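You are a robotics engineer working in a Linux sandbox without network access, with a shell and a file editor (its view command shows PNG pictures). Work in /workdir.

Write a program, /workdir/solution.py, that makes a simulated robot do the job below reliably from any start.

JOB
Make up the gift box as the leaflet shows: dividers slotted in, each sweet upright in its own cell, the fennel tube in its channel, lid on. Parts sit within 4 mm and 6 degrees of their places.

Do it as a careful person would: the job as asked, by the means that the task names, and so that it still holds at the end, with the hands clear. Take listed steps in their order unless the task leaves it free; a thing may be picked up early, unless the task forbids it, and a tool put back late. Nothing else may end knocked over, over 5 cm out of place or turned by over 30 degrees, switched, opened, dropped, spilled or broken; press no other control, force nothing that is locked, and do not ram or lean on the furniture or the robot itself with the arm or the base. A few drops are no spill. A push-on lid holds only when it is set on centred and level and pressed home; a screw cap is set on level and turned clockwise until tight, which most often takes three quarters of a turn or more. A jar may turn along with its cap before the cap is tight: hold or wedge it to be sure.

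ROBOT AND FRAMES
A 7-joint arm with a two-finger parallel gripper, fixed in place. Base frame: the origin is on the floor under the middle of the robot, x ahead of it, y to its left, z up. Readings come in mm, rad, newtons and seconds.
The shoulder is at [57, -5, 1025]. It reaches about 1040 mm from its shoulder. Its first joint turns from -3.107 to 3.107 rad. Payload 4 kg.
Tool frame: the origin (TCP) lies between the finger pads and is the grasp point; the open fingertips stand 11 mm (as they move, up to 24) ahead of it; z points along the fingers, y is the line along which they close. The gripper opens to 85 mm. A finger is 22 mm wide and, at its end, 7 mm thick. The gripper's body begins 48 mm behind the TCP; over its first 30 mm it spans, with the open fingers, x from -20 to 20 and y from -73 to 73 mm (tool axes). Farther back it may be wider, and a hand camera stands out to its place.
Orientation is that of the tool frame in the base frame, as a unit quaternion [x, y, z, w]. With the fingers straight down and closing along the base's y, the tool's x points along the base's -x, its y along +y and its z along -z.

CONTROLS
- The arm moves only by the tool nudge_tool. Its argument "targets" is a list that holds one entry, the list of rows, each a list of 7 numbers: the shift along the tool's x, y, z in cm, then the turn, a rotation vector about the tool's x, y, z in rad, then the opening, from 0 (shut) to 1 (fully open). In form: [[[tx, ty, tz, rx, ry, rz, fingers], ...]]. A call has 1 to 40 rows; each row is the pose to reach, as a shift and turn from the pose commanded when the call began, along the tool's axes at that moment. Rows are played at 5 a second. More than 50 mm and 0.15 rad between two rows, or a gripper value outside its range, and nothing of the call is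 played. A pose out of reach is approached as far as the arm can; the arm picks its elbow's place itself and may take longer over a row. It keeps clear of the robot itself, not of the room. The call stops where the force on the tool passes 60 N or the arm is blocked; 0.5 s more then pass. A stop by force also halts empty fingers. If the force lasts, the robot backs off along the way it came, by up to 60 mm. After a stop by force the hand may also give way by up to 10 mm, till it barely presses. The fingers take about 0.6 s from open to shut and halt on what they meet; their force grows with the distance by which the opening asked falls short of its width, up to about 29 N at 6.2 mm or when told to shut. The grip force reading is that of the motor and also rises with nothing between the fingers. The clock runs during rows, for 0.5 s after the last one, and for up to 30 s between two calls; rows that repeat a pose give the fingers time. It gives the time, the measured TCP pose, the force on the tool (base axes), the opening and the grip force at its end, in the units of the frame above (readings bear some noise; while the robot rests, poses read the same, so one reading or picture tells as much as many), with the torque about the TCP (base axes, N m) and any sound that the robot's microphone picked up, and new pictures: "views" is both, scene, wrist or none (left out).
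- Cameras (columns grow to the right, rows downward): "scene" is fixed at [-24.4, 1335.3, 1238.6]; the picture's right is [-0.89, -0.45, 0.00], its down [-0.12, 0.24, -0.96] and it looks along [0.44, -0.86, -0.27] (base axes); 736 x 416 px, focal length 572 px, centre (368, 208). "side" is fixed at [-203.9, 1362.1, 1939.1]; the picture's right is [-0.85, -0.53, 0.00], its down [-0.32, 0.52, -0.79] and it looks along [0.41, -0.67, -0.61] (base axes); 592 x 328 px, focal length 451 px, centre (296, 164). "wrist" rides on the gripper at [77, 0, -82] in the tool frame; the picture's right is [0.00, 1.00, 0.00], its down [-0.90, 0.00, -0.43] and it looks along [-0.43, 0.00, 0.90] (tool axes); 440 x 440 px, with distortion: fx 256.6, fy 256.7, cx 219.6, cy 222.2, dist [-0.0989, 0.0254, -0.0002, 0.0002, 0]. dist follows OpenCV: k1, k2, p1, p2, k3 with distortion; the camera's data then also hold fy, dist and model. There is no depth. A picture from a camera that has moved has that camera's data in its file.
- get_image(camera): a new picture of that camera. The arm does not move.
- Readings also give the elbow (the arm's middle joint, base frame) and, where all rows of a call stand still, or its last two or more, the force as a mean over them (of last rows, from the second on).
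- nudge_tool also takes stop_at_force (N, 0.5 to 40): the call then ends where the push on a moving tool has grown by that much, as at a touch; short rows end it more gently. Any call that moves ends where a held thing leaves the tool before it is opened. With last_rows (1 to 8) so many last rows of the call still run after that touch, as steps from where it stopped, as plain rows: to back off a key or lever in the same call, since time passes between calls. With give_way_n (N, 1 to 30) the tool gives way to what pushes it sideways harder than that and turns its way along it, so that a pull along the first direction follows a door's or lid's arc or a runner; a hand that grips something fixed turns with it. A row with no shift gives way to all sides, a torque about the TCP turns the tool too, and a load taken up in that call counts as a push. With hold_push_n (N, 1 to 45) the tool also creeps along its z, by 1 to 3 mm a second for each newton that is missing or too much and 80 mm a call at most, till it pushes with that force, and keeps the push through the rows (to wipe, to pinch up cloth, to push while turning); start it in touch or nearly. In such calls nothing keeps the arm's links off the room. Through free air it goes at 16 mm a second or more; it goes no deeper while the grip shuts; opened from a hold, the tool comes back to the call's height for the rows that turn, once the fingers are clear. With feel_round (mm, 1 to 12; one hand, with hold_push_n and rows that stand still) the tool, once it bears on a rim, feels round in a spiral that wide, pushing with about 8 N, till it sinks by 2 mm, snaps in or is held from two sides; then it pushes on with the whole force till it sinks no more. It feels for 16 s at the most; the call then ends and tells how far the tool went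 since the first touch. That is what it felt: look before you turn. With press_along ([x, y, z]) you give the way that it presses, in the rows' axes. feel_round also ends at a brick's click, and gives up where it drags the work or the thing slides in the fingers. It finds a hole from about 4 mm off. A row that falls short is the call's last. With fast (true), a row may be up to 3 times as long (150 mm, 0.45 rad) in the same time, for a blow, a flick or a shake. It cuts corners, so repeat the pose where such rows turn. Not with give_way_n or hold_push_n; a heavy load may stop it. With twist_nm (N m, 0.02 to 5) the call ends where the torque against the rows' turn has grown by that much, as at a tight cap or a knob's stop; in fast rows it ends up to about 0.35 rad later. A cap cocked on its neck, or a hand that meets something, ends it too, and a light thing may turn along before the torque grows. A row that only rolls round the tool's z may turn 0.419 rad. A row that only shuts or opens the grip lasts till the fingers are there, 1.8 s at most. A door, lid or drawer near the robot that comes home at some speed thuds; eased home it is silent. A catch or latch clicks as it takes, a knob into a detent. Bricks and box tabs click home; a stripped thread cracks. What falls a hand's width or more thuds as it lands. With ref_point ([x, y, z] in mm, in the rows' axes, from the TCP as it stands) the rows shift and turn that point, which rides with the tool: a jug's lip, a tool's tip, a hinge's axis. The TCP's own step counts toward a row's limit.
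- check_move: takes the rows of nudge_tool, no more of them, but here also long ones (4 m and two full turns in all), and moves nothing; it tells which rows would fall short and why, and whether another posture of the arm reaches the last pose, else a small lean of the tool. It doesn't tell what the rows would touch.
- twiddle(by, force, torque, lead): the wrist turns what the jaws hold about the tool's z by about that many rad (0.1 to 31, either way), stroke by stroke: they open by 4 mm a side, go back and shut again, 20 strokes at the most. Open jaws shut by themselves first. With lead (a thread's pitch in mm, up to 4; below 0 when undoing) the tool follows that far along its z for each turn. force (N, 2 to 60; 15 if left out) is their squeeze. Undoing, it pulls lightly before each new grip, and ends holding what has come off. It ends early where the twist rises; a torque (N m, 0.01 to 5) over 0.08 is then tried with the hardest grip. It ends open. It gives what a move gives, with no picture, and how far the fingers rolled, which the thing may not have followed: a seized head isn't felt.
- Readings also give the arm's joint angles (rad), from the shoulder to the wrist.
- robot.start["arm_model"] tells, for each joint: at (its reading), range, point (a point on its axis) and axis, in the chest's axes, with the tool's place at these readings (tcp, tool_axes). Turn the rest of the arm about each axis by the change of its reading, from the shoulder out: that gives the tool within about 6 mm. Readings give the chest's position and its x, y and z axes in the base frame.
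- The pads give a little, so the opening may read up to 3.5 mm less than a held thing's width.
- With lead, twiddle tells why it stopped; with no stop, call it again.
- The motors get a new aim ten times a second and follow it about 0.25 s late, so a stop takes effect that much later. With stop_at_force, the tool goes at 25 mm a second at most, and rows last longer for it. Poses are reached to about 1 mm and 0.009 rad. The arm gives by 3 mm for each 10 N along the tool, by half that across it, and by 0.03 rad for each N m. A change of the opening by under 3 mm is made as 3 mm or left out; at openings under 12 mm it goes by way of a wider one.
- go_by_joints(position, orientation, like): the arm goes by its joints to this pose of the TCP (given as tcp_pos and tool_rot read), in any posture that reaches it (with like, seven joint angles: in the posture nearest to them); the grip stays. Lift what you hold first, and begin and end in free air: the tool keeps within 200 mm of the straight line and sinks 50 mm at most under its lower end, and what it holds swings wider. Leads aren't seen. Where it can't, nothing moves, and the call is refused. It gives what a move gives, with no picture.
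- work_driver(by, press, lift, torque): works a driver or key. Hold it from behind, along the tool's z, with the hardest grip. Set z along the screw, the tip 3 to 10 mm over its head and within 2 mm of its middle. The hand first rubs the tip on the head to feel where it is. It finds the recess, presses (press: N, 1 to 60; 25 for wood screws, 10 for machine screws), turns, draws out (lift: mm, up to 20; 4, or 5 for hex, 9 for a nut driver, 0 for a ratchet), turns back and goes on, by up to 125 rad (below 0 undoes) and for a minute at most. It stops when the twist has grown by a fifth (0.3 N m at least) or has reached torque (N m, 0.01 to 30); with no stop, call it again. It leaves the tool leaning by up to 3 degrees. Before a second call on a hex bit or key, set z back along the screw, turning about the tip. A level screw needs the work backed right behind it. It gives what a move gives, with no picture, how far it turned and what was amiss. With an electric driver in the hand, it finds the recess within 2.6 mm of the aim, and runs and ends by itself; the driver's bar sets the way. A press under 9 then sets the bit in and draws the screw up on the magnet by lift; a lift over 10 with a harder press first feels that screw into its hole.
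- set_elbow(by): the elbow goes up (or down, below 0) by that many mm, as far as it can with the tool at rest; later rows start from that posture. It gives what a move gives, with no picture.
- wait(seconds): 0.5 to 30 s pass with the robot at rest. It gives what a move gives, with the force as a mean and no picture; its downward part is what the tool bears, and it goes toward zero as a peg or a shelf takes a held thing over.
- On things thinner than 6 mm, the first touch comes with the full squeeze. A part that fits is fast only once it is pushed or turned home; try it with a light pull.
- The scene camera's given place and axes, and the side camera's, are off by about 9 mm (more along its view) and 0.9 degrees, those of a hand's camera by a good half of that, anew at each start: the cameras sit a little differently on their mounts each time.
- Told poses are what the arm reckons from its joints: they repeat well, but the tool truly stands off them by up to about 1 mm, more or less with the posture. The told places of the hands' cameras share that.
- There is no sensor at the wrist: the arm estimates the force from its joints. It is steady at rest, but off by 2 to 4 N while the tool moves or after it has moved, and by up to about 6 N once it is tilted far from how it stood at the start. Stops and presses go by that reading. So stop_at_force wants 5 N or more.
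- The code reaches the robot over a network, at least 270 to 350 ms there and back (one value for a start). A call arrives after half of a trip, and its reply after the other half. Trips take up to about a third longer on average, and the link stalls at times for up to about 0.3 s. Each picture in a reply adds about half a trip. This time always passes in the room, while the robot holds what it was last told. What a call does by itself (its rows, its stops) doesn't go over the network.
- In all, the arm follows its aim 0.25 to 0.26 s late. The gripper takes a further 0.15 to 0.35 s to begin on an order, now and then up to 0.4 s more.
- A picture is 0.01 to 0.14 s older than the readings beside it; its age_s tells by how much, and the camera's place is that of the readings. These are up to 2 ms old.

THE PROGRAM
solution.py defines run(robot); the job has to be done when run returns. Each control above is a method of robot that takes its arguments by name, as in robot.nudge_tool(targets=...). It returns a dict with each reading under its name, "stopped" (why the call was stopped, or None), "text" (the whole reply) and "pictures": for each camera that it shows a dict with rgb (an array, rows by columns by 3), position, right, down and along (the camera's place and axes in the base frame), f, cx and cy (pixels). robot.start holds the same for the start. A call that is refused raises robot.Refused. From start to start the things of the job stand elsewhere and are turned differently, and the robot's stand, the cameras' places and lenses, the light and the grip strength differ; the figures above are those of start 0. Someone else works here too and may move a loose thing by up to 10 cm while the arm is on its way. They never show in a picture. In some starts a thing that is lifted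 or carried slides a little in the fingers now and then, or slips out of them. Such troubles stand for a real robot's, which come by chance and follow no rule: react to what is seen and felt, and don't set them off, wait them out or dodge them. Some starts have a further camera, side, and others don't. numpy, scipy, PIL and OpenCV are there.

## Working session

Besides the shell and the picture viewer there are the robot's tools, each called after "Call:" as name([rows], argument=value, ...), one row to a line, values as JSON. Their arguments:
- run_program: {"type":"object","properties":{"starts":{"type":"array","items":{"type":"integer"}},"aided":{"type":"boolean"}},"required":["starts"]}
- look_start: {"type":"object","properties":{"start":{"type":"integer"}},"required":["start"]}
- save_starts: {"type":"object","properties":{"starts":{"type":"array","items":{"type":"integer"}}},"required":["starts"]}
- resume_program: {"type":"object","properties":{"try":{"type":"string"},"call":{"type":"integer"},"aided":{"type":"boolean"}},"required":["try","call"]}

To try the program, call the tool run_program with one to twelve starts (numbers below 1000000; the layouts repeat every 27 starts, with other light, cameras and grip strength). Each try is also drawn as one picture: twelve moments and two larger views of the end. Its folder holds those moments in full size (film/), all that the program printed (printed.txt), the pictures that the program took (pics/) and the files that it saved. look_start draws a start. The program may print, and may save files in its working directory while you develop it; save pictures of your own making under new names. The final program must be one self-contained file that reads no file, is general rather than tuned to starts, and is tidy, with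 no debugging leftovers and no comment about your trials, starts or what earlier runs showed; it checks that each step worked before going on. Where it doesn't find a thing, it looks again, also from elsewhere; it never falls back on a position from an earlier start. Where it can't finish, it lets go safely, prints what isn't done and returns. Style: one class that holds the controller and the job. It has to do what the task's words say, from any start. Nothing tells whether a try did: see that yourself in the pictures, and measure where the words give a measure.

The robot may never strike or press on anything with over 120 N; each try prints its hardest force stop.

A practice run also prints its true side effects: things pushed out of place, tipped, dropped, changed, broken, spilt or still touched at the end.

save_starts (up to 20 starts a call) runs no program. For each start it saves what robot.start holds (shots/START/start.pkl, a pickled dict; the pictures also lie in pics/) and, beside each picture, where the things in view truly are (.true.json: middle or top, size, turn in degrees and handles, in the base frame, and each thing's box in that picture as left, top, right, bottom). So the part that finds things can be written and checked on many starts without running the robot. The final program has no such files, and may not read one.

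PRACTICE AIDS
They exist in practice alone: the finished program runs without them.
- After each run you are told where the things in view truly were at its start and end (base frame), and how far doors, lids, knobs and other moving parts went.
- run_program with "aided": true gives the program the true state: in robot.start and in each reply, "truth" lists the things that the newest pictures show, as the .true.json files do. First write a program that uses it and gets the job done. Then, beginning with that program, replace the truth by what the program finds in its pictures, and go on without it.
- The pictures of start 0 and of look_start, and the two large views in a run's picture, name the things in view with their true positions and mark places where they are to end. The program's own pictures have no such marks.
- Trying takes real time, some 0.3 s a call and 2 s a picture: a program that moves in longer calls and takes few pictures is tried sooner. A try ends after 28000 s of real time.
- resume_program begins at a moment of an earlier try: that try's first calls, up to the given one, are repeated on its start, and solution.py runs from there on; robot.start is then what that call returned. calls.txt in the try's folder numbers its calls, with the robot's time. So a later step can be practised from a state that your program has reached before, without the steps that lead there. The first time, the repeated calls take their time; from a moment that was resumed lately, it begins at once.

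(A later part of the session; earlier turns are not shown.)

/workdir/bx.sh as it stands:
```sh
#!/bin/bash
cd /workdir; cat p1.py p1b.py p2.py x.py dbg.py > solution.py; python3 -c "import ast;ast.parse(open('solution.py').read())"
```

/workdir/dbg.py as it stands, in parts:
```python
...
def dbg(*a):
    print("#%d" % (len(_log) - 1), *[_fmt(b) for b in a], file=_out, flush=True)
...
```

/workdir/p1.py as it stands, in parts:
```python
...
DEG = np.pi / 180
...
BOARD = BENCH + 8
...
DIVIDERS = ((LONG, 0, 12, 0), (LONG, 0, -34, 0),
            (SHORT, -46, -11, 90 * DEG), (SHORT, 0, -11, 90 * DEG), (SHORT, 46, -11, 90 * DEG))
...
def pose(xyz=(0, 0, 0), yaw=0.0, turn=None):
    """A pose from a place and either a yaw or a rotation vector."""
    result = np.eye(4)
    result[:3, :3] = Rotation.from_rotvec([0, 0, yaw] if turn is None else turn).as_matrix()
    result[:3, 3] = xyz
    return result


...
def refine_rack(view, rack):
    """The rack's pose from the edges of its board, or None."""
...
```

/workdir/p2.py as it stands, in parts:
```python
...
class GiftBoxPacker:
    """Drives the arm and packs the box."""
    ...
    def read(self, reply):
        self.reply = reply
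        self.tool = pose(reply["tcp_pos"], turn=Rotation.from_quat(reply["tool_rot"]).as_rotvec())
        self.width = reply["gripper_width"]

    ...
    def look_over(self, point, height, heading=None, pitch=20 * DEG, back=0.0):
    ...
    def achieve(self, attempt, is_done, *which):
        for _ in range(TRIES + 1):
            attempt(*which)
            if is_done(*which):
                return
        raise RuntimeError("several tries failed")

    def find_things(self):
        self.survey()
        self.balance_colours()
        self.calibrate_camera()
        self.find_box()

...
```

```bash
cd /workdir && sed -n 1,620p p2.py
```

```text
# ---------------------------------------------------------------- the job

@lru_cache
def finger_outline(opening):
    """Points on both fingers, in the tool's frame, from the tips up."""
    points = []
    for up in (*np.arange(0.0, 22.0, 1.5), *np.arange(24.0, 46.0, 3.0)):
        across = opening / 2 + np.linspace(0, np.interp(up, (6, 10, 22, 45), (7, 13, 13, 17)), 4)
        points.append(corners(np.linspace(-11, 11, 5), (*across, *-across), [tip_length(opening) - up]))
    return np.vstack(points)


@lru_cache
def hand_outline(opening):
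    """Points on the fingers, on the gripper's body and on the wrist behind it."""
    body = corners((-20, 20), np.linspace(-73, 73, 9), (-48, -63, -78))
    ring = np.array([(np.cos(angle), np.sin(angle), 0) for angle in np.arange(0, 360, 20) * DEG])
    wrist = [radius * ring + [0, 0, z] for radius, z in ((42, -92), (42, -110), (42, -130), (50, -150), (50, -170))]
    return np.vstack([finger_outline(opening), body, *wrist])


def box_blocks(box, inside):
    """The box as blocks, filled to a height. A block is the pose of the middle of its top and its half sizes."""
    (x, y), half = BOX_HALF - CARD / 2, CARD / 2
    return [(box @ pose((0, 0, inside)), BOX_HALF),
            *((box @ pose((side * x, 0, BOX_HEIGHT)), (half, BOX_HALF[1])) for side in (-1, 1)),
            *((box @ pose((0, side * y, BOX_HEIGHT)), (BOX_HALF[0], half)) for side in (-1, 1))]


def headroom(tool, opening, blocks, sweets=(), floor=TRAY):
    """By how much the hand has to stay over this pose to clear the floor, these blocks and these sweets."""
    points = apply(tool, hand_outline(opening))
    ground = np.full(len(points), floor)
    for top, half in blocks:
        over = np.all(np.abs((points - top[:3, 3]) @ top[:3, :2]) < np.add(half, 1.5), axis=1)
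        ground[over] = np.maximum(ground[over], top[2, 3])
    for sweet in sweets:
        near = np.linalg.norm((points - sweet[:3, 3])[:, :2], axis=1) < SWEET_WIDTH / 2 - 1
        ground[near] = np.maximum(ground[near], sweet[2, 3] + SWEET_HEIGHT)
    return max(0.0, np.max(ground + 0.7 - points[:, 2]))


def room_to_grip(tool, wide, narrow, *surroundings, **options):
    """The headroom that lets the fingers shut from one opening to another and catch nothing else."""
    return max(headroom(tool, opening, *surroundings, **options) for opening in (wide, (wide + narrow) / 2, narrow))


def divider_outline(length):
    """Points round a divider, in the frame of the middle of its top edge."""
    return corners((-length / 2 - 2, length / 2 + 2), (-4, 4), (0, -DIVIDER_HEIGHT))


def awkward(tool, rise):
    """Whether the hand can't work at this pose and that far above it."""
    return not in_reach(tool, rise) or twist(tool) > 100 * DEG


def unmasked(view):
    """The view with nothing marked as covered, for things between the fingers."""
    return altered(view, free=np.ones_like(view.free))


class GiftBoxPacker:
    """Drives the arm and packs the box."""

    def __init__(self, robot):
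        self.robot = robot
        self.mount = np.eye(4)
        self.gains = np.ones(3)
        self.white = np.full(3, 175.0, np.float32)
        self.opening = FULL_OPENING
        self.sweet_grips = dict.fromkeys(SWEET_SEEN_AT, SWEET_WIDTH - 1.8)
        self.spares = [(pose((0, row, DIVIDER_HEIGHT)), length) for row, (length, *_) in zip(RACK_ROWS, DIVIDERS)]
        self.overview, self.left_standing = [], []
        self.last_seen, self.homes, self.seated, self.served = {}, {}, set(), set()
        self.box = self.box_view = self.rack = self.load = self.lifted = None
        self.read(robot.start)
        self.aim = self.tool

    # ------------------------------------------------------------ moving

    def read(self, reply):
        self.reply = reply
        self.tool = pose(reply["tcp_pos"], turn=Rotation.from_quat(reply["tool_rot"]).as_rotvec())
        self.width = reply["gripper_width"]

    def path(self, stations, step):
        """Poses from the present aim through the stations; the hand never turns through its wrist's stop."""
        heading, lean = heading_and_lean(self.aim)
        wrist = bearing(self.aim[:3, 3]) + self.reply["joint angles"][6]
        last = np.r_[self.aim[:3, 3], wrist + wrap(heading - wrist), lean]
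        poses = []
        for station in stations:
            heading, lean = heading_and_lean(station)
            goal = np.r_[station[:3, 3], outward(heading, station[:3, 3], 2 * np.pi), lean]
            change = goal - last
            turn = abs(change[3]) + np.linalg.norm(change[4:])
            count = int(np.ceil(max(np.linalg.norm(change[:3]) / step, turn / 0.14, 0.1)))
            for share in np.arange(1, count + 1) / count:
                at = last + share * change
                poses.append(pose(at[:3], turn=at[4:]) @ hand_axes(at[3], 0))
            last = goal
        return poses

    def play(self, poses, look=False, pressing=False, **options):
        """Plays poses as rows, and keeps track of the pose that the arm aims at, which it only nearly reaches."""
        for first in range(0, len(poses), 40):
            batch = poses[first:first + 40]
            steps = [inverse(self.aim) @ each for each in batch]
            rows = [[*step[:3, 3] / 10, *turn_of(step), self.opening / FULL_OPENING] for step in steps]
            views = "wrist" if look and first + 40 >= len(poses) else "none"
            self.read(self.robot.nudge_tool(targets=[np.array(rows).tolist()], views=views, **options))
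            if self.load:
                self.load.last_at = (self.tool @ self.load.held)[:3, 3]
                if self.width < self.opening + 0.6:
                    dbg("LOST", self.load.name, self.tool[:3, 3], self.width, self.opening)  # DBG
                    self.last_seen[self.load.name], self.load = self.load.last_at, None
            if self.reply["stopped"]:
                self.aim = self.tool
                return False
            error = inverse(batch[-1]) @ self.tool
            small = np.linalg.norm(error[:3, 3]) < 2 and np.linalg.norm(turn_of(error)) < 1 * DEG
            share = 0.0 if pressing else 0.25 if small else 1.0
            self.aim = batch[-1] @ pose(share * error[:3, 3], turn=share * turn_of(error))
        return True

    def move(self, *stations, opening=None, step=45.0, look=False):
        """Moves through free air. With look, gives the wrist camera's view from the end."""
        if opening is not None:
            self.opening = opening
        for _ in range(3):
            poses = self.path(stations, step)
            if self.play(poses + poses[-1:] * (2 if look else 1), look):
                return self.view() if look else None
            stations = (shifted(self.aim, dz=20), *stations[-2:])
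        raise RuntimeError(f"the arm was stopped on its way: {self.reply['stopped']}")

    def raise_elbow(self):
        """Where the elbow has gone far to the side, restores the upright posture, which is clear of the joints' stops."""
        if abs(self.reply["joint angles"][2]) > 1.2:
            dbg("posture was", self.reply["joint angles"])  # DBG
            tool = pose((500, 0, BENCH + 280)) @ hand_axes(0, 0)
            self.travel(tool)
            with suppress(self.robot.Refused):
                self.read(self.robot.go_by_joints(position=tool[:3, 3].tolist(), like=UPRIGHT_POSTURE,
                                                  orientation=Rotation.from_matrix(tool[:3, :3]).as_quat().tolist()))
                self.aim = self.tool
            dbg("posture", self.reply["joint angles"], self.reply["stopped"])  # DBG

    def travel(self, target, **options):
        """Moves by way of a safe height."""
        stations = [target]
        if np.linalg.norm((target - self.aim)[:2, 3]) > 30:
            stations = [shifted(end, dz=TRAVEL_HEIGHT - end[2, 3]) for end in (self.aim, target)
                        if end[2, 3] < TRAVEL_HEIGHT - 5] + stations
        return self.move(*stations, **options)

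    def lower(self, target, force=7.0, step=3.0):
        """Goes to a pose gently, till it is there or meets something. Gives the height that is left."""
        self.play(self.path([target], step), pressing=True, stop_at_force=force)
        dbg("  lower", self.tool[2, 3] - target[2, 3], self.reply["ft_force"], (self.reply["stopped"] or "")[:50])  # DBG
        return self.tool[2, 3] - target[2, 3]

    def rise(self, height, **options):
        return self.move(shifted(self.aim, dz=height), step=12.0, **options)

    def feel_home(self, seat, clear, force, offsets):
        """Presses the load into its seat from a clear height; where it catches, tries a little to the side."""
        for offset in offsets:
            aim = pose(offset) @ seat
            self.move(shifted(self.aim, dz=seat[2, 3] + clear - self.aim[2, 3]), shifted(aim, dz=clear), step=3.0)
            if self.load and self.lower(shifted(aim, dz=-7), force, 2.0) < 7 + 5:
                return True
        return False

    # ------------------------------------------------------------ holding

    def grip(self, opening):
        self.opening = opening
        for _ in range(3):
            if self.play([self.aim] * 4, pressing=True):
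                break

    def grip_softly(self, asked, least):
        """Shuts on a sweet, from the opening asked down, with too little force to dent it. False if it isn't there."""
        for _ in range(20):
            self.grip(asked)
            force = self.reply["finger_force"]
            dbg("  grip", asked, self.width, force)  # DBG
            if 2 <= force <= 6.5 and self.width > asked + 0.7:
                return True
            self.grip(asked + 4)
            asked += np.clip((force - 5) / 4.5, -1.1, 2.0)
            if asked < least:
                break
        return False

    def lift(self, name, thing, outline, height):
        """Lifts what the fingers have shut on, given its pose and its outline in that frame. False if it isn't held."""
        self.load = self.lifted = SimpleNamespace(name=name, held=inverse(self.tool) @ thing, outline=outline,
                                                  origin=thing, rest=self.aim, width=self.width)
        self.rise(height)
        return self.load is not None

    def let_go(self, opening):
        self.load = None
        self.grip(opening)
        self.rise(35)

    def put_back(self):
        """Sets the load down at its place of rest. False if it is no longer held."""
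        load = self.load
        if load:
            self.rise(25)
            self.travel(shifted(load.rest, dz=45), step=25.0)
        if not self.load:
            return False
        self.lower(load.rest)
        self.let_go(load.width + 9)
        return True

    def slide(self, touch, opening, change):
        """Lays a fingertip on a light thing's top with about 2 N, and draws it along by a change of pose."""
        self.travel(shifted(touch, dz=25), opening=opening)
        forces = []
        if self.lower(shifted(touch, dz=4), 5.0) < 1.5:
            for height in np.arange(3.5, -3.5, -0.6):
                self.play([shifted(touch, dz=height)] * 5, pressing=True)
                forces.append(self.reply["ft_force"][2])
                if len(forces) > 3 and forces[-1] > np.median(forces[:-1]) + 1.7:
                    self.play(self.path([change @ self.aim], 1.0), pressing=True)
                    break
        dbg("  slide", forces)  # DBG
        self.rise(25)

    # ------------------------------------------------------------ looking

    def view(self):
        view = make_view(self.reply["pictures"]["wrist"], self.mount, self.tool, self.width, self.gains)
        if self.load:
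            hide(view, apply(self.tool @ self.load.held, self.load.outline))
        return view

    def look_over(self, point, height, heading=None, pitch=20 * DEG, back=0.0):
        heading = bearing(point) if heading is None else heading
        opening = None if self.load else FULL_OPENING
        if self.aim[2, 3] < TRAVEL_HEIGHT - 50:
            self.rise(30)
        if not self.load:
            self.raise_elbow()
        eye = eye_pose(point, height + max(0, self.mount[2, 3]), heading, pitch, back)
        return self.travel(eye, opening=opening, look=True)

    def look_round(self, point):
        """Three views of a point from different sides."""
        spots = apply(pose((*point[:2], BENCH + 20), bearing(point)), [(-45, 50, 0), (45, 0, 0), (-45, -50, 0)])
        return [self.look_over(spot, 175, bearing(point)) for spot in spots]

    def survey(self, shift=(0, 0)):
        """Takes pictures of the whole bench."""
        self.overview = [self.look_over((*np.add(spot, shift), BENCH), 390, 0.0, 25 * DEG) for spot in SURVEY_SPOTS]

    def find(self, name, search, least):
        """Finds a thing from close by: where it was last seen, else where pictures of the whole bench show it."""
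        near = self.last_seen.get(name)
        for shift in (None, (0, 0), (70, -90), (-30, 90)):
            if shift:
                self.survey(shift)
            if shift or near is None:
                found = [search(view, view.camera[:3, 3] + [60, 0, 0], 240) for view in self.overview]
                near = best_of(found)[1][:3, 3]
            view = self.look_over((*near[:2], BENCH), 290, back=40)
            score, place = search(view, near, 160)
            dbg("find", name, round(score, 2), place[:2, 3], yaw_of(place) / DEG)  # DBG
            if score >= least:
                self.last_seen[name] = place[:3, 3]
                return view, place
        raise RuntimeError(f"no {name} was found")

    # ------------------------------------------------------------ the box

    @property
    def box_blocks(self):
        return box_blocks(self.box, GRID_TOP)

    def look_at_box(self, box):
        middle = apply(box, (0, 0, BOX_HEIGHT))
        return self.look_over(middle, 200, outward(yaw_of(box), middle, np.pi / 2), back=25)

    def find_box(self):
        """Finds the box anew, and the side that its channel is on."""
        for _ in range(TRIES):
            _, box = self.find("box", search_box, 0.6)
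            view = self.look_at_box(box)
            fit = refine_box(view, search_box(view, box[:3, 3], 30)[1])
            if fit is None or len(fit.hits) < 60:
                self.last_seen.pop("box")
                self.survey()
                continue
            box = pose((*fit.pose[:2, 3], BENCH), yaw_of(fit.pose))
            if self.box is None:
                self.box = box @ pose(yaw=np.pi * (channel_side(view, fit.pose) < 0))
            self.box, self.box_view = aligned(box, self.box), view
            dbg("box", self.box[:3, 3], yaw_of(self.box) / DEG, channel_side(view, self.box), len(fit.hits))  # DBG
            return
        raise RuntimeError("the box's rim could not be made out")

    def balance_colours(self):
        """Learns the gains that take the colour cast off the pictures, from the card inside the box."""
< truncated lines 312-363 >
...    for _ in range(TRIES):
            if not self.load:
                return None
            goal, before = place(self.load.held), self.box
            lowest = apply(goal @ self.load.held, self.load.outline)[:, 2].min()
            view = go(shifted(goal, dz=bottom - lowest), step=25.0, look=True)
            if self.load and (unmoved or self.box_in(view, 4.0) is not None):
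                return view
            self.check_box()
            unmoved = apart(before, self.box) < 3
        raise RuntimeError("the box does not stay in its place")

    # ------------------------------------------------------------ the dividers

    def find_rack(self):
        for _ in range(TRIES):
            self.rack = refine_rack(*self.find("rack of dividers", search_rack, 0.5))
            if self.rack is not None:
                return
            self.last_seen.pop("rack of dividers")
            self.survey()
        raise RuntimeError("the edges of the rack's board could not be made out")

    def check_rack(self):
        """Brings the rack's pose up to date, unless a divider may cover the edge of its board."""
        edge = self.board_edge()
        if apart(edge, pose(self.last_seen.get("divider", SHOULDER))) > 60:
            rack = refine_rack(self.look_over(apply(edge, (0, 40, 0)), 200, back=10), self.rack)
            dbg("RESCUE divider", None if rack is None else (inverse(self.rack) @ rack)[:3, 3])  # DBG
            self.rack = self.rack if rack is None else rack

    def in_box(self, number):
        _, x, y, yaw = DIVIDERS[number]
        return self.box @ pose((x, y, GRID_TOP), yaw)

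    def divider_is_in(self, number):
        """Whether a divider shows in its place and is home. One that has only dropped in is pressed with a finger."""
        top = self.in_box(number)
        if not shows_divider(self.box_view, top, DIVIDERS[number][0]):
            return False
        if number not in self.seated:
            touch = hand_pose(top[:3, 3], hand_axes(outward(yaw_of(top), top[:3, 3]), 15 * DEG), 0)
            touch = shifted(touch, dz=headroom(touch, 0, self.box_blocks))
            self.travel(shifted(touch, dz=28), opening=0.0)
            if self.lower(shifted(touch, dz=-6), 10, 2.0) < 6 + 1.5:
                self.seated.add(number)
            self.rise(25)
        return number in self.seated

    def see_divider(self, top, length):
        """The pose of the middle of the top edge of a divider that stands about there, right way up; or None."""
        for height, back in ((160, -12), (190, 0), (175, -30)):
            view = self.look_over(top[:3, 3], height, yaw_of(top), 15 * DEG, back)
            trace = trace_divider(view, top, length)
            dbg("  trace", trace and (trace.ends, apply(inverse(top), trace.pose[:3, 3])))  # DBG
            if trace is None or None in trace.ends or abs(trace.ends[1] - trace.ends[0] - length) > 5:
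                continue
            seen, self.white = trace.pose @ pose((np.mean(trace.ends), 0, 0)), trace.colour
            dbg("  notches", length, notched([view], shifted(seen, dz=-DIVIDER_HEIGHT / 2), length, 1))  # DBG
            if (notched([view], shifted(seen, dz=-DIVIDER_HEIGHT / 2), length, 1) > 0.12) == (length == LONG):
                return seen
        return None

    def take_divider(self, top, length):
        """Lifts a divider that should stand with the middle of its top edge at a pose, which is the load's frame."""
        self.last_seen["divider"] = top[:3, 3]
        top = self.see_divider(pose(top[:3, 3], outward(yaw_of(top), top[:3, 3])), length)
        if top is None:
            return False
        grasp = hand_pose(apply(top, (1, 0, -9)), hand_axes(yaw_of(top), 15 * DEG), CARD)
        grasp = shifted(grasp, dz=headroom(grasp, CARD, [], floor=BOARD + 0.5))
        self.move(shifted(grasp, dz=22), opening=13.0)
        if self.lower(grasp) > 7:
            return False
        self.grip(0.0)
        return self.lift("divider", top, divider_outline(length), BOARD + 65 - top[2, 3])

    def see_held_divider(self, view, length):
        """Corrects the divider's pose in the hand from the half of it that shows."""
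        expected = view.tool @ self.load.held
        trace = trace_divider(unmasked(view), expected, length, 4.0, start=20.0)
        dbg("  held", trace and (apply(inverse(expected), trace.pose[:3, 3]), wrap(yaw_of(trace.pose) - yaw_of(expected)) / DEG, trace.ends))  # DBG
        if trace is not None:
            along = 0.0 if trace.ends[1] is None else trace.ends[1] - length / 2
            self.load.held = inverse(view.tool) @ trace.pose @ pose((along, 0, 0))

    def carry_divider(self, number):
        def seat(held):
            top = self.in_box(number)
            return pose(top[:3, 3], outward(yaw_of(top), top[:3, 3])) @ inverse(held)

        # Carried crosswise, a divider that slips lies on top of the rack and doesn't jam between its rows.
        length, top = DIVIDERS[number][0], self.aim @ self.load.held
        turn = np.copysign(35 * DEG, wrap(heading_and_lean(seat(self.load.held))[0] - heading_and_lean(self.aim)[0]))
        self.move(shifted(top @ pose(yaw=turn) @ inverse(self.load.held), dz=TRAVEL_HEIGHT - self.aim[2, 3]))
        for _ in range(3):
            view = self.hover(seat, CARRY_HEIGHT, self.travel)
            if view is None:
                return
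            before = seat(self.load.held)
            self.see_held_divider(view, length)
            box = self.box_in(view, 2.0)
            self.box = self.box if box is None else box
            if apart(before, seat(self.load.held)) < 0.6:
                break
        held = self.load.held
        top = seat(held) @ held
        # Off its seat, the divider's ends pass the rim with room to spare.
        if length == LONG:
            askew = top @ pose(yaw=-12 * DEG * np.sign(wrap(yaw_of(top) - bearing(top[:3, 3]))))
        else:
            askew = pose(3 * self.box[:3, 1]) @ top
        self.move(shifted(askew, dz=37) @ inverse(held))
        offsets = [aside * top[:3, 1] for aside in (0, 0.9, -0.9, 1.8, -1.8)]
        if self.lower(shifted(askew, dz=24) @ inverse(held), 8) < 2 and self.feel_home(seat(held), 24, 12, offsets):
            self.let_go(13.0)
            self.seated.add(number)
        elif self.put_back():
            self.spares.append((inverse(self.rack) @ self.lifted.origin, length))

    def spare_count(self, length):
        return sum(other == length for _, other in self.spares)

    def slot_divider(self, number):
        """Slots in a divider. One that isn't where it should stand is fetched first, unless the others hem it in."""
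        length = DIVIDERS[number][0]
        needed = sum(other == length for other, *_ in DIVIDERS[number:])
        if self.spare_count(length) < needed:
            self.rescue_divider(number)
        index = next((index for index, (_, other) in enumerate(self.spares) if other == length), None)
        if index is not None and self.take_divider(self.rack @ self.spares.pop(index)[0], length):
            self.carry_divider(number)
        self.check_box()

    # ------------------------------------------------------------ a divider that has fallen

    def other_dividers(self, number):
        """Top and length of the dividers that are in the box already or stand ready."""
        return ([(self.in_box(other), DIVIDERS[other][0]) for other in range(number)]
                + [(self.rack @ top, length) for top, length in self.spares])

    def divider_blocks(self, number, divider):
        """What the hand has to clear at a divider: the box, the board, the rack's pegs, the other dividers, the lid."""
        lid = self.see_lid() if apply(inverse(self.rack), divider[:3, 3])[1] > RACK_ROWS[1] else None
        return [*box_blocks(self.box, FLOOR),
                (self.box @ pose((0, CHANNEL_WALL_Y, GRID_TOP)), (BOX_HALF[0], CARD / 2)),
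                (self.rack @ pose((0, 100, 0)), (BOARD_SIDE + 4, 104 - BOARD_END)),
                *((self.rack @ pose((side * 46, 0, 12)), (6, 57)) for side in (-1, 1)),
                *((top, (length / 2, CARD / 2)) for top, length in self.other_dividers(number)),
                *(() if lid is None else ((lid, LID_HALF), (shifted(lid, dz=BOW_HEIGHT), (20, 20))))]

    def board_edge(self):
        """A frame at the foot of the board's side that faces the robot, with y into the board."""
        sides = [self.rack @ pose((side * BOARD_SIDE, -5, BENCH - BOARD), side * np.pi / 2) for side in (-1, 1)]
        return min(sides, key=lambda edge: np.linalg.norm(edge[:3, 3] - SHOULDER))

    def see_fallen_divider(self, number):
        """The pose of the middle of a divider that lies anyhow between the rack and the box, or None."""
        def without_others(view):
            view = altered(view, rgb=view.rgb * 200 / self.white, free=view.free.copy())
            for top, size in self.other_dividers(number):
                hide(view, apply(top, divider_outline(size) * [1, 0.7, 0.25]))
            return view

        def search(view, *_):
            spots = [*np.linspace(apply(self.rack, (0, 45, 0)), self.box[:3, 3], 4), self.board_edge()[:3, 3]]
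            return best_of(search_fallen_divider(without_others(view), spot, 75, length) for spot in spots)

        length = DIVIDERS[number][0]
        view, guess = self.find("divider", search, 0.15)
        heading = outward(yaw_of(guess), guess[:3, 3], np.pi / 2)
        across = pose(guess[:3, 3], outward(yaw_of(guess), guess[:3, 3]))
        views = [self.look_over(apply(across, (0, aside, 0)), 215, heading, back=28) for aside in (-90, 0, 90)]
        score, divider = fit_divider([without_others(each) for each in views], guess, view.camera[:3, 3], length)
        dbg("  fallen divider", score, divider[:3, 3], Rotation.from_matrix(divider[:3, :3]).as_euler("ZYX") / DEG, fit_divider.notches)  # DBG
        return divider if score > 0.05 else None

    def edge_pose(self, held):
        """The tool's pose that sets a divider down at the board's edge.

        One that is held by its faces stands there, or falls flat if it is upside down.
        One that is held by its edges lies a little more than half over the edge, so that it tips.
        """
        if abs(held[1, 1]) < 0.95:
            place = pose((0, -2.5, BOARD - BENCH + 2), turn=(-np.pi / 2, 0, 0))
        elif held[2, 2] < 0:
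            place = pose((0, -BESIDE_BOARD, 10))
        else:
            place = pose((0, -BESIDE_BOARD, 10), turn=(210 * DEG, 0, 0))
        tools = (self.board_edge() @ place @ pose(yaw=half) @ inverse(held) for half in (0, np.pi))
        return min(tools, key=lambda tool: 10 * tool[2, 2] + twist(tool))

    def plan_divider_grasp(self, divider, length, blocks, failed):
        """The grasp that reaches best past both sides of a divider: how far it does, its pose and its opening."""
        section = corners([0], (-CARD / 2, CARD / 2), (-DIVIDER_HEIGHT / 2, DIVIDER_HEIGHT / 2))
        way = divider[:3, 0] * [1, 1, abs(divider[2, 0]) > 2 * DEG]
        choices = []
        for half, roll in product((0, np.pi), np.arange(-24, 25, 8) * DEG):
            square = lengthwise(divider[:3, 3], way) @ hand_axes(half, 0, roll)
            _, across, deep = apply(inverse(square) @ divider, section).T
            width = round(np.ptp(across))
            touched = [deep[side * across > (side * across).max() - 1.5].min() for side in (-1, 1)]
            depth = deep.min() + 10 if width < 9 else deep.max() + 4
            skew = abs(np.sin(2 * np.arccos(abs(square[:3, 1] @ divider[:3, 1]))))
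            for along, pitch, play in product(np.linspace(-1, 1, 11) * (length / 2 - 10), range(-12, 37, 12), (5, 10)):
                tool = square @ hand_pose((along, 0, depth), pose(turn=(0, pitch * DEG, 0)), width)
                lean = heading_and_lean(tool)[1]
                if not in_reach(tool, 50) or self.near_leaflet(tool, lean @ tool[:3, 1]) or twist(tool) > 135 * DEG:
                    continue
                over = room_to_grip(tool, width + play, 0, blocks, floor=BENCH)
                past = depth - over + 0.12 * abs(pitch) - np.array(touched)
                cost = 3 * np.sum(np.maximum(4 - past, 0)) + 0.3 * over + 3 * skew + 3 * (play < 10) + abs(along) / 20
                cost += 8 * np.linalg.norm(lean) + abs(pitch) / 12 + np.exp(3 * (twist(tool) - 110 * DEG))
                cost += 4 * sum(apart(tool, other) < 20 for other in failed)
                choices.append((cost, past.min(), shifted(tool, dz=over), width + play))
                if cost <= min(choice[0] for choice in choices): best = (cost, 0, width + play, along, pitch, roll / DEG, past.min(), twist(tool) / DEG)  # DBG
        if not choices:
            raise RuntimeError("a divider has fallen out of reach")
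        dbg("  divider plan", best)  # DBG
        return cheapest(choices)[1:]

    def fetch_divider(self, divider, length, blocks, grasp, opening):
        """Takes a fallen divider to the board's edge. False if the fingers don't get hold of it."""
        self.travel(grasp @ pose((0, 0, -45)), opening=opening)
        self.lower(grasp, 5.0, 2.0)
        # The fingers shut in stages, so as not to buckle it if they have it by its edges.
        for stage in (DIVIDER_HEIGHT - 2.5, DIVIDER_HEIGHT - 5.5, 0.0):
            if stage < opening - 3:
                self.grip(stage)
                if self.width > stage + 1 and self.reply["finger_force"] > 3:
                    break
        dbg("  gripped", self.width, self.reply["finger_force"])  # DBG
        if self.opening == 0 and self.width > CARD + 1:
            self.let_go(opening)
            return False
        held = inverse(self.tool) @ divider
        held[1, 3] = 0
        if self.opening == 0:
            skew = wrap(np.arctan2(held[1, 2], held[1, 1]), np.pi)
            held = shifted(held, dz=(np.cos(skew) - 1) * DIVIDER_HEIGHT / 2) @ pose(turn=(skew, 0, 0))
        if not self.lift("divider", self.tool @ held, divider_shape(length).points, BENCH + 85 - divider[2, 3]):
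            return False
        goal = self.edge_pose(held)
        goal = shifted(goal, dz=headroom(goal, self.width + 4, blocks, floor=BENCH))
        self.move(shifted(goal, dz=75), step=25.0)
        self.move(shifted(goal, dz=15), step=20.0)
        if self.load:
            self.lower(goal, 5.0)
            self.last_seen["divider"] = self.board_edge()[:3, 3]
            self.let_go(self.width + 6)
        return True

    def drag_divider(self, divider, length, blocks):
        """Draws a divider to where the fingers have more room."""
        level = lengthwise(divider[:3, 3], divider[:3, 0])
        changes = [pose(level[:3, :2] @ shift) for shift in ((0, -11), (0, 11), (-70, 0), (70, 0))]
        change = max(changes, key=lambda each: min(2, self.plan_divider_grasp(each @ divider, length, blocks, [])[0])
                     - (apart(each @ divider, self.box) + apart(each @ divider, divider)) / 60)
```

```bash
cd /workdir && sed -n 310,365p p2.py; echo ......; sed -n 620,700p p2.py
```

```text
    def balance_colours(self):
        """Learns the gains that take the colour cast off the pictures, from the card inside the box."""
        def search(view, centre, radius):
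            return best_of(search_box(altered(view, rgb=balanced(view.rgb, gains)), centre, radius) for gains in CASTS)

        view, box = self.find("box", search, 0.55)
        colours, seen, _, _ = plan(view, box, *BOX_HALF - 10, 2.0)
        colours = colours[seen & (colours.max(2) < 240)] + 1
        self.gains = CARD_TINT / np.median(colours / colours[:, 1:2], axis=0)
        dbg("gains", self.gains)  # DBG
        for view in self.overview:
            view.rgb = balanced(view.rgb, self.gains)

    def calibrate_camera(self):
        """Learns how the camera sits on the hand by looking at the box from several sides."""
        for _ in range(TRIES):
            middle = apply(self.find("box", search_box, 0.55)[1], (0, 0, BOX_HEIGHT))
            across = pose(yaw=bearing(middle))[:3, 1]
            stands = ((0, 0, 200), (70, 0, 230), (0, 70, 250), (0, -70, 250), (-70, 0, 230), (0, 0, 170))
            mount = calibrate([self.look_over(middle + aside * across, height, bearing(middle) + turn * DEG, back=20)
                               for turn, aside, height in stands], middle)
            dbg("calib", getattr(calibrate, "info", None))  # DBG
            if mount is not None:
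                self.mount = mount
                for view in self.overview:
                    view.camera = view.told @ mount
                return
        raise RuntimeError("the pictures of the box don't agree")

    def box_in(self, view, within, least_hits=0):
        """The box's pose as a view shows it, or None unless that is near where it was."""
        fit = refine_box(view, self.box, 6.0)
        dbg("  box", fit and (fit.pose[:3, 3], yaw_of(fit.pose) / DEG, len(fit.hits)))  # DBG
        if fit is None or len(fit.hits) < least_hits or apart(fit.pose, self.box) > within:
            return None
        return pose((*fit.pose[:2, 3], BENCH), yaw_of(fit.pose))

    def check_box(self):
        """Takes a new picture of the whole box and brings its pose up to date."""
        self.box_view = self.look_at_box(self.box)
        box = self.box_in(self.box_view, 6.0, 70)
        if box is None:
            self.find_box()
        else:
            self.box = box

    def hover(self, place, bottom, go):
        """Brings the load over the box, which may have been moved meanwhile. Gives the view from there.

        Place gives the tool's goal from the load's pose in the hand, bottom is the height to keep
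        the load at, and go is the way to move. Gives None if the load is lost.
        """
        unmoved = False
        for _ in range(TRIES):
            if not self.load:
                return None
......
                     - (apart(each @ divider, self.box) + apart(each @ divider, divider)) / 60)
        axes = hand_axes(outward(yaw_of(level), level[:3, 3]), 12 * DEG)
        choices = []
        for spot in corners(np.linspace(-1, 1, 7) * (length / 2 - 15), (-7, 0, 7), [CARD / 2 + 2]):
            touch = hand_pose(apply(level, spot), axes, 0)
            over = max(headroom(tool, 0, blocks, floor=BENCH) for tool in (touch, change @ touch))
            choices.append((over + abs(spot[0]) / 30 + abs(spot[1]) / 7 + 100 * (not in_reach(touch, 25)), touch))
        dbg("  drag", apply(inverse(level), apply(change, level[:3, 3])), apply(inverse(level), cheapest(choices)[1][:3, 3]), cheapest(choices)[0])  # DBG
        self.slide(cheapest(choices)[1], 0.0, change)

    def push_upright(self, edge):
        """Pushes the foot of a divider that leans on the board's edge till it stands against it."""
        start, end, back = (hand_pose(apply(edge, (0, -11 - gap, 0)), hand_axes(yaw_of(edge) + np.pi / 2, 0), 0)
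                            for gap in (22, CARD, 10))
        self.travel(shifted(start, dz=25), opening=0.0)
        self.lower(start, 5.0)
        self.play(self.path([end, end, back], 1.5), pressing=True)
        dbg("  pushed", self.reply["ft_force"], self.reply["stopped"])  # DBG
        self.rise(35)

    def rescue_divider(self, number):
        """Stands a divider that has fallen up beside the board."""
        length, failed = DIVIDERS[number][0], []
        for _ in range(2 * TRIES):
            self.check_rack()
            self.check_box()
            divider = self.see_fallen_divider(number)
            if divider is None:
                self.last_seen.pop("divider")
                self.survey()
                continue
            place = inverse(self.board_edge()) @ divider
            along, off, up = place[:3, 3]
            at_edge = abs(place[0, 0]) > 0.995 and abs(along) < 45 and off < 3 and up < 14
            if at_edge and place[2, 2] > 0.9:
                top = pose((*divider[:2, 3], BENCH + DIVIDER_HEIGHT), yaw_of(divider))
                self.spares.insert(0, (inverse(self.rack) @ top, length))
                return
            if at_edge and off > -8 and place[1, 2] > 0.3:
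                self.push_upright(self.board_edge() @ pose((along, 0, 0)))
                continue
            blocks = self.divider_blocks(number, divider)
            past, grasp, opening = self.plan_divider_grasp(divider, length, blocks, failed)
            if past > -1 and len(failed) < 2:
                # Where they barely reach past it, the fingertips go down till they touch what it lies on.
                grasp = shifted(grasp, dz=-4 * (past < 4))
                failed = [] if self.fetch_divider(divider, length, blocks, grasp, opening) else failed + [grasp]
            elif self.spare_count(length) and up > 8 and not over_box(self.box, *divider[:2, 3]):
                return
            else:
                self.drag_divider(divider, length, blocks)
                failed = []

    # ------------------------------------------------------------ the sweets

    def sweet_in_cell(self, kind, cell):
        """The pose of the sweet that stands in a cell, in that cell's frame, or None."""
        place = self.box @ pose((*cell, FLOOR))
        sweet = refine_sweet(self.box_view, kind, place[:3, 3])
        if sweet is None or shows_cup(self.box_view, kind, place):
            return None
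        yaw = wrap(yaw_of(sweet) - yaw_of(place), np.pi / 2) if kind == "barfi" else 0.0
        return pose(apply(inverse(place), sweet[:3, 3]), yaw)

    def sweet_is_in(self, kind, cell, within=3.7, turn=5.5 * DEG):
        sweet = self.sweet_in_cell(kind, cell)
        dbg("  sweet?", kind, cell, None if sweet is None else (sweet[:2, 3], yaw_of(sweet) / DEG, refine_sweet.body))  # DBG
        return sweet is not None and np.linalg.norm(sweet[:2, 3]) < within and abs(yaw_of(sweet)) < turn

    def loose_sweets(self, view, kind, centre, radius):
        return [(score, sweet) for score, sweet in search_sweets(view, kind, centre, radius)
                if score > SWEET_SCORE and not over_box(self.box, sweet[0, 3], sweet[1, 3])]

    def set_down_pose(self, cell, held):
        """The best pose to let a held sweet go at, and its cost: mostly the height that the sweet has to drop."""
        choices = []
        for quarter in range(4):
            tool = self.box @ pose((*cell, FLOOR), quarter * np.pi / 2) @ inverse(held)
            drop = headroom(tool, SWEET_WIDTH + 4, self.box_blocks)
            choices.append((drop + twist(tool) + 100 * awkward(tool, 45), shifted(tool, dz=drop)))
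        return cheapest(choices)
```

```bash
cd /workdir && grep -n "def refine_rack" -A45 p1.py; cat runs/055_start3009/printed.txt | tail -20; cat runs/055_start3009/dbg.txt | tail -20; ls runs/055_start3009/pics; sed -n 15,60p runs/048_start3009/calls.txt | cut -c1-160
```

```text
527:def refine_rack(view, rack):
528-    """The rack's pose from the edges of its board, or None."""
529-    eye = apply(inverse(rack), view.camera[:3, 3])
530-    edges = [(0, side * BOARD_SIDE, BOARD_END + 3, 10, side) for side in (-1, 1)] + [(1, BOARD_END, -95, 95, -1)]
531-    edges = [(axis, place, (BENCH - BOARD) * (side * (eye[axis] - place) > 0), start, end, side)
532-             for axis, place, start, end, side in edges]
533-    for reach, material in ((12.0, "card"), (4.0, "card"), (1.5, None)):
534-        hits = find_edges(view, rack, edges, reach, material, chunk=6.0)
535-        if min(np.sum(hits[:, 3] == 0), np.sum(hits[:, 3] == 1)) < 6:
536-            return None
537-        rack = fit_edges(view, rack, hits, reach / 4, (5, 5, 0, 0, 0, 0.05))
538-    return rack
539-
540-
541-def half_crossing(values, places, start, way, level):
542-    """Where the values first fall below level, going from start in the given way."""
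543-    i = start
544-    while 0 <= i + way < len(values) and values[i + way] >= level:
545-        i += way
546-    if not 0 <= i + way < len(values):
547-        return None
548-    return places[i] + (places[i + way] - places[i]) * (values[i] - level) / max(values[i] - values[i + way], 1e-6)
549-
550-
551-def shows_divider(view, top, length):
552-    """Whether a thin white edge runs along the frame's x axis."""
553-    colours, _, _, y = plan(view, top, length / 2 - 6, 14, 0.5)
554-    blue, across = colours[..., 2] + 5, np.abs(y[:, 0])
555-    on = (blue * likeness(colours, "white", 1.5))[across <= 1.5].max(0)
556-    return np.percentile(on, 20) > 1.3 * np.median(blue[across >= 9])
557-
558-
559-def trace_divider(view, frame, length, span=8.0, start=None):
560-    """Follows a divider's white top edge, which should run along the frame's x axis.
561-
562-    Gives the frame moved onto it, its two ends along x (None where hidden) and its colour; or None if it isn't there.
563-    """
564-    start = -length / 2 if start is None else start
565-    step = 0.25
566-    for reach in (span, 2.5):
567-        colours, seen, x, y = plan(view, frame, length / 2 + 16, reach + 5, step)
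568-        blue = cv2.blur(colours[..., 2], (17, 1))
569-        band = cv2.blur(blue, (1, 9))
570-        ridge = band - np.maximum(np.roll(band, 13, 0), np.roll(band, -13, 0))
571-        ridge[np.abs(y) > reach] = 0
572-        found = []
Stopped: the edges of the rack's board could not be made out. Not done: slotting in the dividers; putting the sweets in their cells; laying the fennel tube in its channel; putting the lid on.
#3 find box 0.96 [674.2 111. ] 96.00
#3 gains [0.97 1.   1.03]
#4 find box 0.96 [674.2 111. ] 96.00
#10 calib (6 0.00 [ 0.54 -1.09 -0.72] [0.09 0.44 0.37] 0.15)
#11 find box 0.96 [676.7 106. ] 96.00
#12 box [675.93 106.29 760.  ] -85.12 0.68 112
#13 find rack of dividers 0.75 [688.81 286.46] -4.00
#17 find rack of dividers 0.75 [689.1  286.26] -4.00
#21 find rack of dividers 0.75 [688.5  287.15] -4.00
#25 find rack of dividers 0.75 [687.6  286.76] -4.00
Traceback (most recent call last):
  File "solution.py", line 2092, in run
    step()
    ~~~~^^
  File "solution.py", line 2066, in slot_dividers
    self.find_rack()
    ~~~~~~~~~~~~~~^^
  File "solution.py", line 1312, in find_rack
    raise RuntimeError("the edges of the rack's board could not be made out")
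RuntimeError: the edges of the rack's board could not be made out
034_wrist.json
034_wrist.png
036_wrist.json
036_wrist.png
037_wrist.json
037_wrist.png
038_wrist.json
038_wrist.png
040_wrist.json
040_wrist.png
042_wrist.json
042_wrist.png
043_wrist.json
043_wrist.png
045_wrist.json
045_wrist.png
046_wrist.json
046_wrist.png
047_wrist.json
047_wrist.png
049_wrist.json
049_wrist.png
050_wrist.json
050_wrist.png
051_wrist.json
051_wrist.png
053_wrist.json
053_wrist.png
054_wrist.json
054_wrist.png
056_wrist.json
056_wrist.png
057_wrist.json
057_wrist.png
058_wrist.json
058_wrist.png
060_wrist.json
060_wrist.png
061_wrist.json
061_wrist.png
062_wrist.json
062_wrist.png
064_wrist.json
064_wrist.png
065_wrist.json
065_wrist.png
066_wrist.json
066_wrist.png
068_wrist.json
068_wrist.png
069_wrist.json
069_wrist.png
070_wrist.json
070_wrist.png
072_wrist.json
072_wrist.png
073_wrist.json
073_wrist.png
074_wrist.json
074_wrist.png
15 96.7 s nudge_tool
16 98.6 s nudge_tool
17 101.0 s nudge_tool
18 103.0 s nudge_tool
19 104.8 s nudge_tool
20 106.1 s nudge_tool
21 107.9 s nudge_tool
22 110.5 s nudge_tool
23 113.1 s nudge_tool
24 115.7 s nudge_tool
25 118.2 s nudge_tool
26 122.5 s nudge_tool
27 124.5 s nudge_tool
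28 126.4 s nudge_tool
29 134.0 s nudge_tool
30 137.8 s nudge_tool
31 139.8 s nudge_tool
32 141.4 s nudge_tool
33 143.5 s nudge_tool
34 145.9 s nudge_tool
35 148.7 s nudge_tool
36 151.3 s nudge_tool
37 153.9 s nudge_tool
38 158.0 s nudge_tool
39 159.7 s nudge_tool
40 161.8 s nudge_tool
41 170.2 s nudge_tool
42 174.1 s nudge_tool
43 176.1 s nudge_tool
44 177.7 s nudge_tool
45 179.6 s nudge_tool
46 182.0 s nudge_tool
47 184.6 s nudge_tool
48 187.2 s nudge_tool
49 189.8 s nudge_tool
50 193.8 s nudge_tool
51 195.7 s nudge_tool
52 197.7 s nudge_tool
53 206.8 s nudge_tool
54 208.7 s nudge_tool
55 211.1 s nudge_tool
56 213.1 s nudge_tool
57 214.9 s nudge_tool
58 217.1 s nudge_tool
59 220.7 s nudge_tool
60 222.3 s nudge_tool
```

```bash
cd /workdir && sed -n 1095,1182p p2.py; cat x_div.py; cat dbg.py; grep -n "RACK_ROWS\|^DIVIDERS\|BOARD_END\|BOARD_SIDE" p1.py | head; python3 - <<'E'
import json,glob
print(open('runs/048_start3009/printed.txt').read()[-600:])
E
ls runs/048_start3009
```

```text
        return apart(fit.pose, expected) > 1.5 or abs(yaw_of(inverse(expected) @ fit.pose)) > 0.8 * DEG

    def seat_lid(self):
        """Presses the lid home, and lets it go unless it has jerked on the way, which may shake what is in the box."""
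        for _ in range(2):
            view = self.travel(shifted(self.lid_pose(self.lid_place(), self.load.held), dz=25), step=25.0, look=True)
            if not self.load:
                return
            self.see_held_lid(view)
        offsets = [self.box[:3, :2] @ shift for shift in ((0, 0), (1.5, 1.5), (-1.5, -1.5), (1.5, -1.5), (-1.5, 1.5))]
        if self.feel_home(self.lid_pose(self.lid_place(), self.load.held), 22, 15, offsets):
            self.play([self.aim], look=True, pressing=True)
            if not (self.load and self.see_held_lid(self.view())):
                self.last_seen["lid"] = self.box[:3, 3]
                self.let_go(50.0)

    def close_lid(self):
        """Puts the lid on. One that lies askew, or won't go on smoothly, goes back to its board for a look inside."""
        if self.take_lid() and apart(self.load.origin, self.box) > 240:
            self.seat_lid()
        if self.load:
            self.last_seen["lid"] = self.homes["lid"][:3, 3]
            self.put_back()
            if apart(pose(self.last_seen["lid"]), self.box) > 240:
                self.check_box()
                self.fill_channel()

    # ------------------------------------------------------------ the steps

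    def achieve(self, attempt, is_done, *which):
        for _ in range(TRIES + 1):
            attempt(*which)
            if is_done(*which):
                return
        raise RuntimeError("several tries failed")

    def find_things(self):
        self.survey()
        self.balance_colours()
        self.calibrate_camera()
        self.find_box()

    def slot_dividers(self):
        self.find_rack()
        for number in range(len(DIVIDERS)):
            self.achieve(self.slot_divider, self.divider_is_in, number)

    def fill_cells(self):
        """Puts each sweet in its cell, or back to its middle: in the leaflet's rows, each from the tray's side on."""
        found = [sweet[:3, 3] for view in self.overview for kind in ("barfi", "peda")
                 for _, sweet in self.loose_sweets(view, kind, view.camera[:3, 3] + [60, 0, 0], 240)]
        tray = apply(inverse(self.box), np.median(found or [self.box[:3, 3]], axis=0))
        for kind, cell in sorted(CELLS, key=lambda entry: (-entry[1][1], np.linalg.norm(tray[:2] - entry[1]))):
            self.achieve(self.place_sweet, self.sweet_is_in, kind, cell)

    def fill_channel(self):
        """Lays the tube in its channel, or draws it back to the middle, and checks the sweets after it."""
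        self.achieve(self.lay_tube, self.tube_is_in)
        self.check_box()
        self.fill_cells()

    def run(self):
        steps = [("finding the box", self.find_things),
                 ("slotting in the dividers", self.slot_dividers),
                 ("putting the sweets in their cells", self.fill_cells),
                 ("laying the fennel tube in its channel", self.fill_channel),
                 ("putting the lid on", lambda: self.achieve(self.close_lid, self.lid_is_on))]
        for number, (_, step) in enumerate(steps):
            try:
                step()
            except (RuntimeError, self.robot.Refused) as trouble:
                traceback.print_exc(file=_out)  # DBG
                print(f"Stopped: {trouble}. Not done: {'; '.join(name for name, _ in steps[number:])}.")
                self.withdraw()
                return
        print("The gift box is made up.")

    def withdraw(self):
        """Sets down what is held and takes the hand clear."""
        try:
            self.put_back()
            self.rise(max(20.0, TRAVEL_HEIGHT - self.aim[2, 3]))
        except (RuntimeError, self.robot.Refused) as trouble:
            print(f"The hand could not be taken clear: {trouble}.")


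def run(robot):
    GiftBoxPacker(robot).run()

DROPS = 1
class Clumsy(GiftBoxPacker):
    count = {}
    def carry_divider(self, number):
        n = self.count[number] = self.count.get(number, 0) + 1
        if n > DROPS: return super().carry_divider(number)
        top = self.in_box(number); rng = np.random.default_rng(int(abs(self.aim[0, 3]) * 100) + n)
        goal = shifted(pose(top[:3, 3], outward(yaw_of(top), top[:3, 3])) @ inverse(self.load.held), dz=CARRY_HEIGHT - BENCH - FLOOR)
        start = self.rack @ pose((0, RACK_ROWS[number], 65)); start = pose(start[:3, 3], outward(yaw_of(start), start[:3, 3])) @ inverse(self.load.held)
        self.move(shifted(self.aim, dz=20), start, step=25.0)
        turn = np.copysign(35 * DEG, wrap(heading_and_lean(goal)[0] - heading_and_lean(self.aim)[0]))
        turned = self.aim @ self.load.held @ pose(yaw=turn) @ inverse(self.load.held)
        poses = self.path([shifted(e, dz=TRAVEL_HEIGHT - e[2, 3]) for e in (turned, goal)] + [goal], 25.0)
        k = int(rng.integers(-3, len(poses) + 2))
        poses = (poses + poses[-1:] * 12)[:max(k, 0) + 4] if k > 0 else [self.aim] * 3; poses += poses[-1:] * 3
        rows = [[*(inverse(self.aim) @ e)[:3, 3] / 10, *turn_of(inverse(self.aim) @ e), (14 if i >= k - 1 else 0) / 85] for i, e in enumerate(poses)]
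        self.read(self.robot.nudge_tool(targets=[np.array(rows).tolist()], views="none"))
        self.last_seen["divider"] = (self.tool @ self.load.held)[:3, 3]
        self.aim = self.tool; self.load = None; self.opening = 14
        dbg("DROP", number, k, self.tool[:3, 3])
    def see_fallen_divider(self, number):
        d = super().see_fallen_divider(number)
        c = self.last_seen["divider"] if d is None else d[:3, 3]
        T = [t for t in self.reply.get("truth", []) if "divider" in t["name"] and min(np.linalg.norm(top[:3, 3] - [0, 0, 10] - t["centre"]) for top, _ in self.other_dividers(number)) > 5]
        dbg("  truth", [(t["centre"], t["yaw"], t["tilt"]) for t in T])
        return d

TRIES = 4
def run(robot):
    p = Clumsy(robot)
    p.find_things()
    p.slot_dividers()


import pickle, traceback
np.set_printoptions(linewidth=200, suppress=True, precision=2)
_out = open("dbg.txt", "w")
_log = []
def _fmt(a):
    if isinstance(a, (float, np.floating)): return "%.2f" % a
    if isinstance(a, (tuple, list)): return "(" + " ".join(_fmt(b) for b in a) + ")"
    return str(a)
def dbg(*a):
    print("#%d" % (len(_log) - 1), *[_fmt(b) for b in a], file=_out, flush=True)
class _Spy:
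    def __init__(s, r): s.r = r; s.start = r.start; s.Refused = r.Refused
    def __getattr__(s, name):
        def call(**k):
            o = getattr(s.r, name)(**k)
            e = {a: b for a, b in o.items()}; e["args"] = k; e["name"] = name
            _log.append(e)
            extra = [l for l in o.get("text", "").splitlines() if "sound" in l.lower() or "short" in l.lower() or "hear" in l.lower()]
            if (o.get("stopped") and "stop_at_force" not in k) or extra: dbg("!!", o.get("stopped"), extra)
            return o
        return call
_run = run
def run(robot):
    try: _run(_Spy(robot))
    except Exception: traceback.print_exc(file=_out); print("EXC")
    _out.flush()
    pickle.dump(_log, open("log.pkl", "wb"))
35:RACK_ROWS = (50, 25, 0, -25, -50)
36:BOARD_SIDE, BOARD_END = 100.0, -65.0
50:DIVIDERS = ((LONG, 0, 12, 0), (LONG, 0, -34, 0),
519:                      for row, (length, *_) in zip(RACK_ROWS, DIVIDERS)], 0)
520:        on_board = (np.abs(u) < BOARD_SIDE) & (np.abs(v) < -BOARD_END)
530:    edges = [(0, side * BOARD_SIDE, BOARD_END + 3, 10, side) for side in (-1, 1)] + [(1, BOARD_END, -95, 95, -1)]
Stopped: several tries failed. Not done: slotting in the dividers; putting the sweets in their cells; laying the fennel tube in its channel; checking the sweets once more; putting the lid on.

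calls.txt
film
film.png
pics
printed.txt
solution.py
```

```bash
cd /workdir && cat > x.py <<'E'

def run(robot):
    p = GiftBoxPacker(robot)
    p.find_things()
    rack = pose((689.6, 309, BOARD), -4 * DEG)
    p.rack = refine_rack(p.look_over(rack[:3, 3], 290, back=40), rack)
    dbg("rack", p.rack)
    if p.rack is None: p.rack = rack
    top, _ = p.spares.pop(0)
    p.last_seen["divider"] = (p.rack @ top)[:3, 3]
    for number in range(len(DIVIDERS)):
        p.achieve(p.slot_divider, p.divider_is_in, number)
E
./bx.sh
```

```text
(no output)
```

Call:
resume_program(try="048_start3009", call=22)

```text
start 3009: the program ran to its end; ended at 701 s after 193 calls; force stops 0; side effects: none; picture: runs/058_start3009/film.png
truly, at the start (base frame, mm): open gift box middle [676.0, 106.0, 777.0], turned -85.0 degrees; long divider middle [693.0, 359.0, 778.0], turned -4.0 degrees; long divider middle [691.0, 334.0, 778.0], turned -4.0 degrees; short divider middle [690.0, 309.0, 778.0], turned -4.0 degrees; short divider middle [688.0, 284.0, 778.0], turned -4.0 degrees; short divider middle [686.0, 259.0, 778.0], turned -4.0 degrees; gift box lid middle [708.0, 491.0, 786.0], turned 4.0 degrees; orange laddu middle [594.0, -98.0, 778.0], turned -88.0 degrees; orange laddu middle [596.0, -162.0, 778.0], turned -88.0 degrees; orange laddu middle [598.0, -226.0, 778.0], turned -88.0 degrees; pistachio barfi middle [646.0, -96.0, 778.0], turned -88.0 degrees; pistachio barfi middle [648.0, -160.0, 778.0], turned -88.0 degrees; pistachio barfi middle [650.0, -224.0, 778.0], turned -88.0 degrees; brown peda middle [698.0, -95.0, 778.0], turned -88.0 degrees; brown peda middle [700.0, -159.0, 778.0], turned -88.0 degrees; brown peda middle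 [702.0, -223.0, 778.0], turned -88.0 degrees
truly, at the end (base frame, mm): open gift box middle [676.0, 105.0, 777.0], turned -85.0 degrees; long divider middle [688.0, 106.0, 774.0], turned -85.0 degrees; long divider middle [642.0, 102.0, 774.0], turned 95.0 degrees; short divider middle [661.0, 150.0, 774.0], turned 4.0 degrees; short divider middle [665.0, 104.0, 774.0], turned 5.0 degrees; short divider middle [669.0, 58.0, 774.0], turned 5.0 degrees; gift box lid middle [708.0, 492.0, 786.0], turned 4.0 degrees; orange laddu middle [594.0, -98.0, 778.0], turned -88.0 degrees; orange laddu middle [596.0, -162.0, 778.0], turned -88.0 degrees; orange laddu middle [598.0, -226.0, 778.0], turned -88.0 degrees; pistachio barfi middle [646.0, -96.0, 778.0], turned -88.0 degrees; pistachio barfi middle [648.0, -160.0, 778.0], turned -88.0 degrees; pistachio barfi middle [650.0, -224.0, 778.0], turned -88.0 degrees; brown peda middle [698.0, -95.0, 778.0], turned -88.0 degrees; brown peda middle [700.0, -159.0, 778.0], turned -88.0 degrees; brown peda middle [702.0, -223.0, 778.0], turned -88.0 degrees
```

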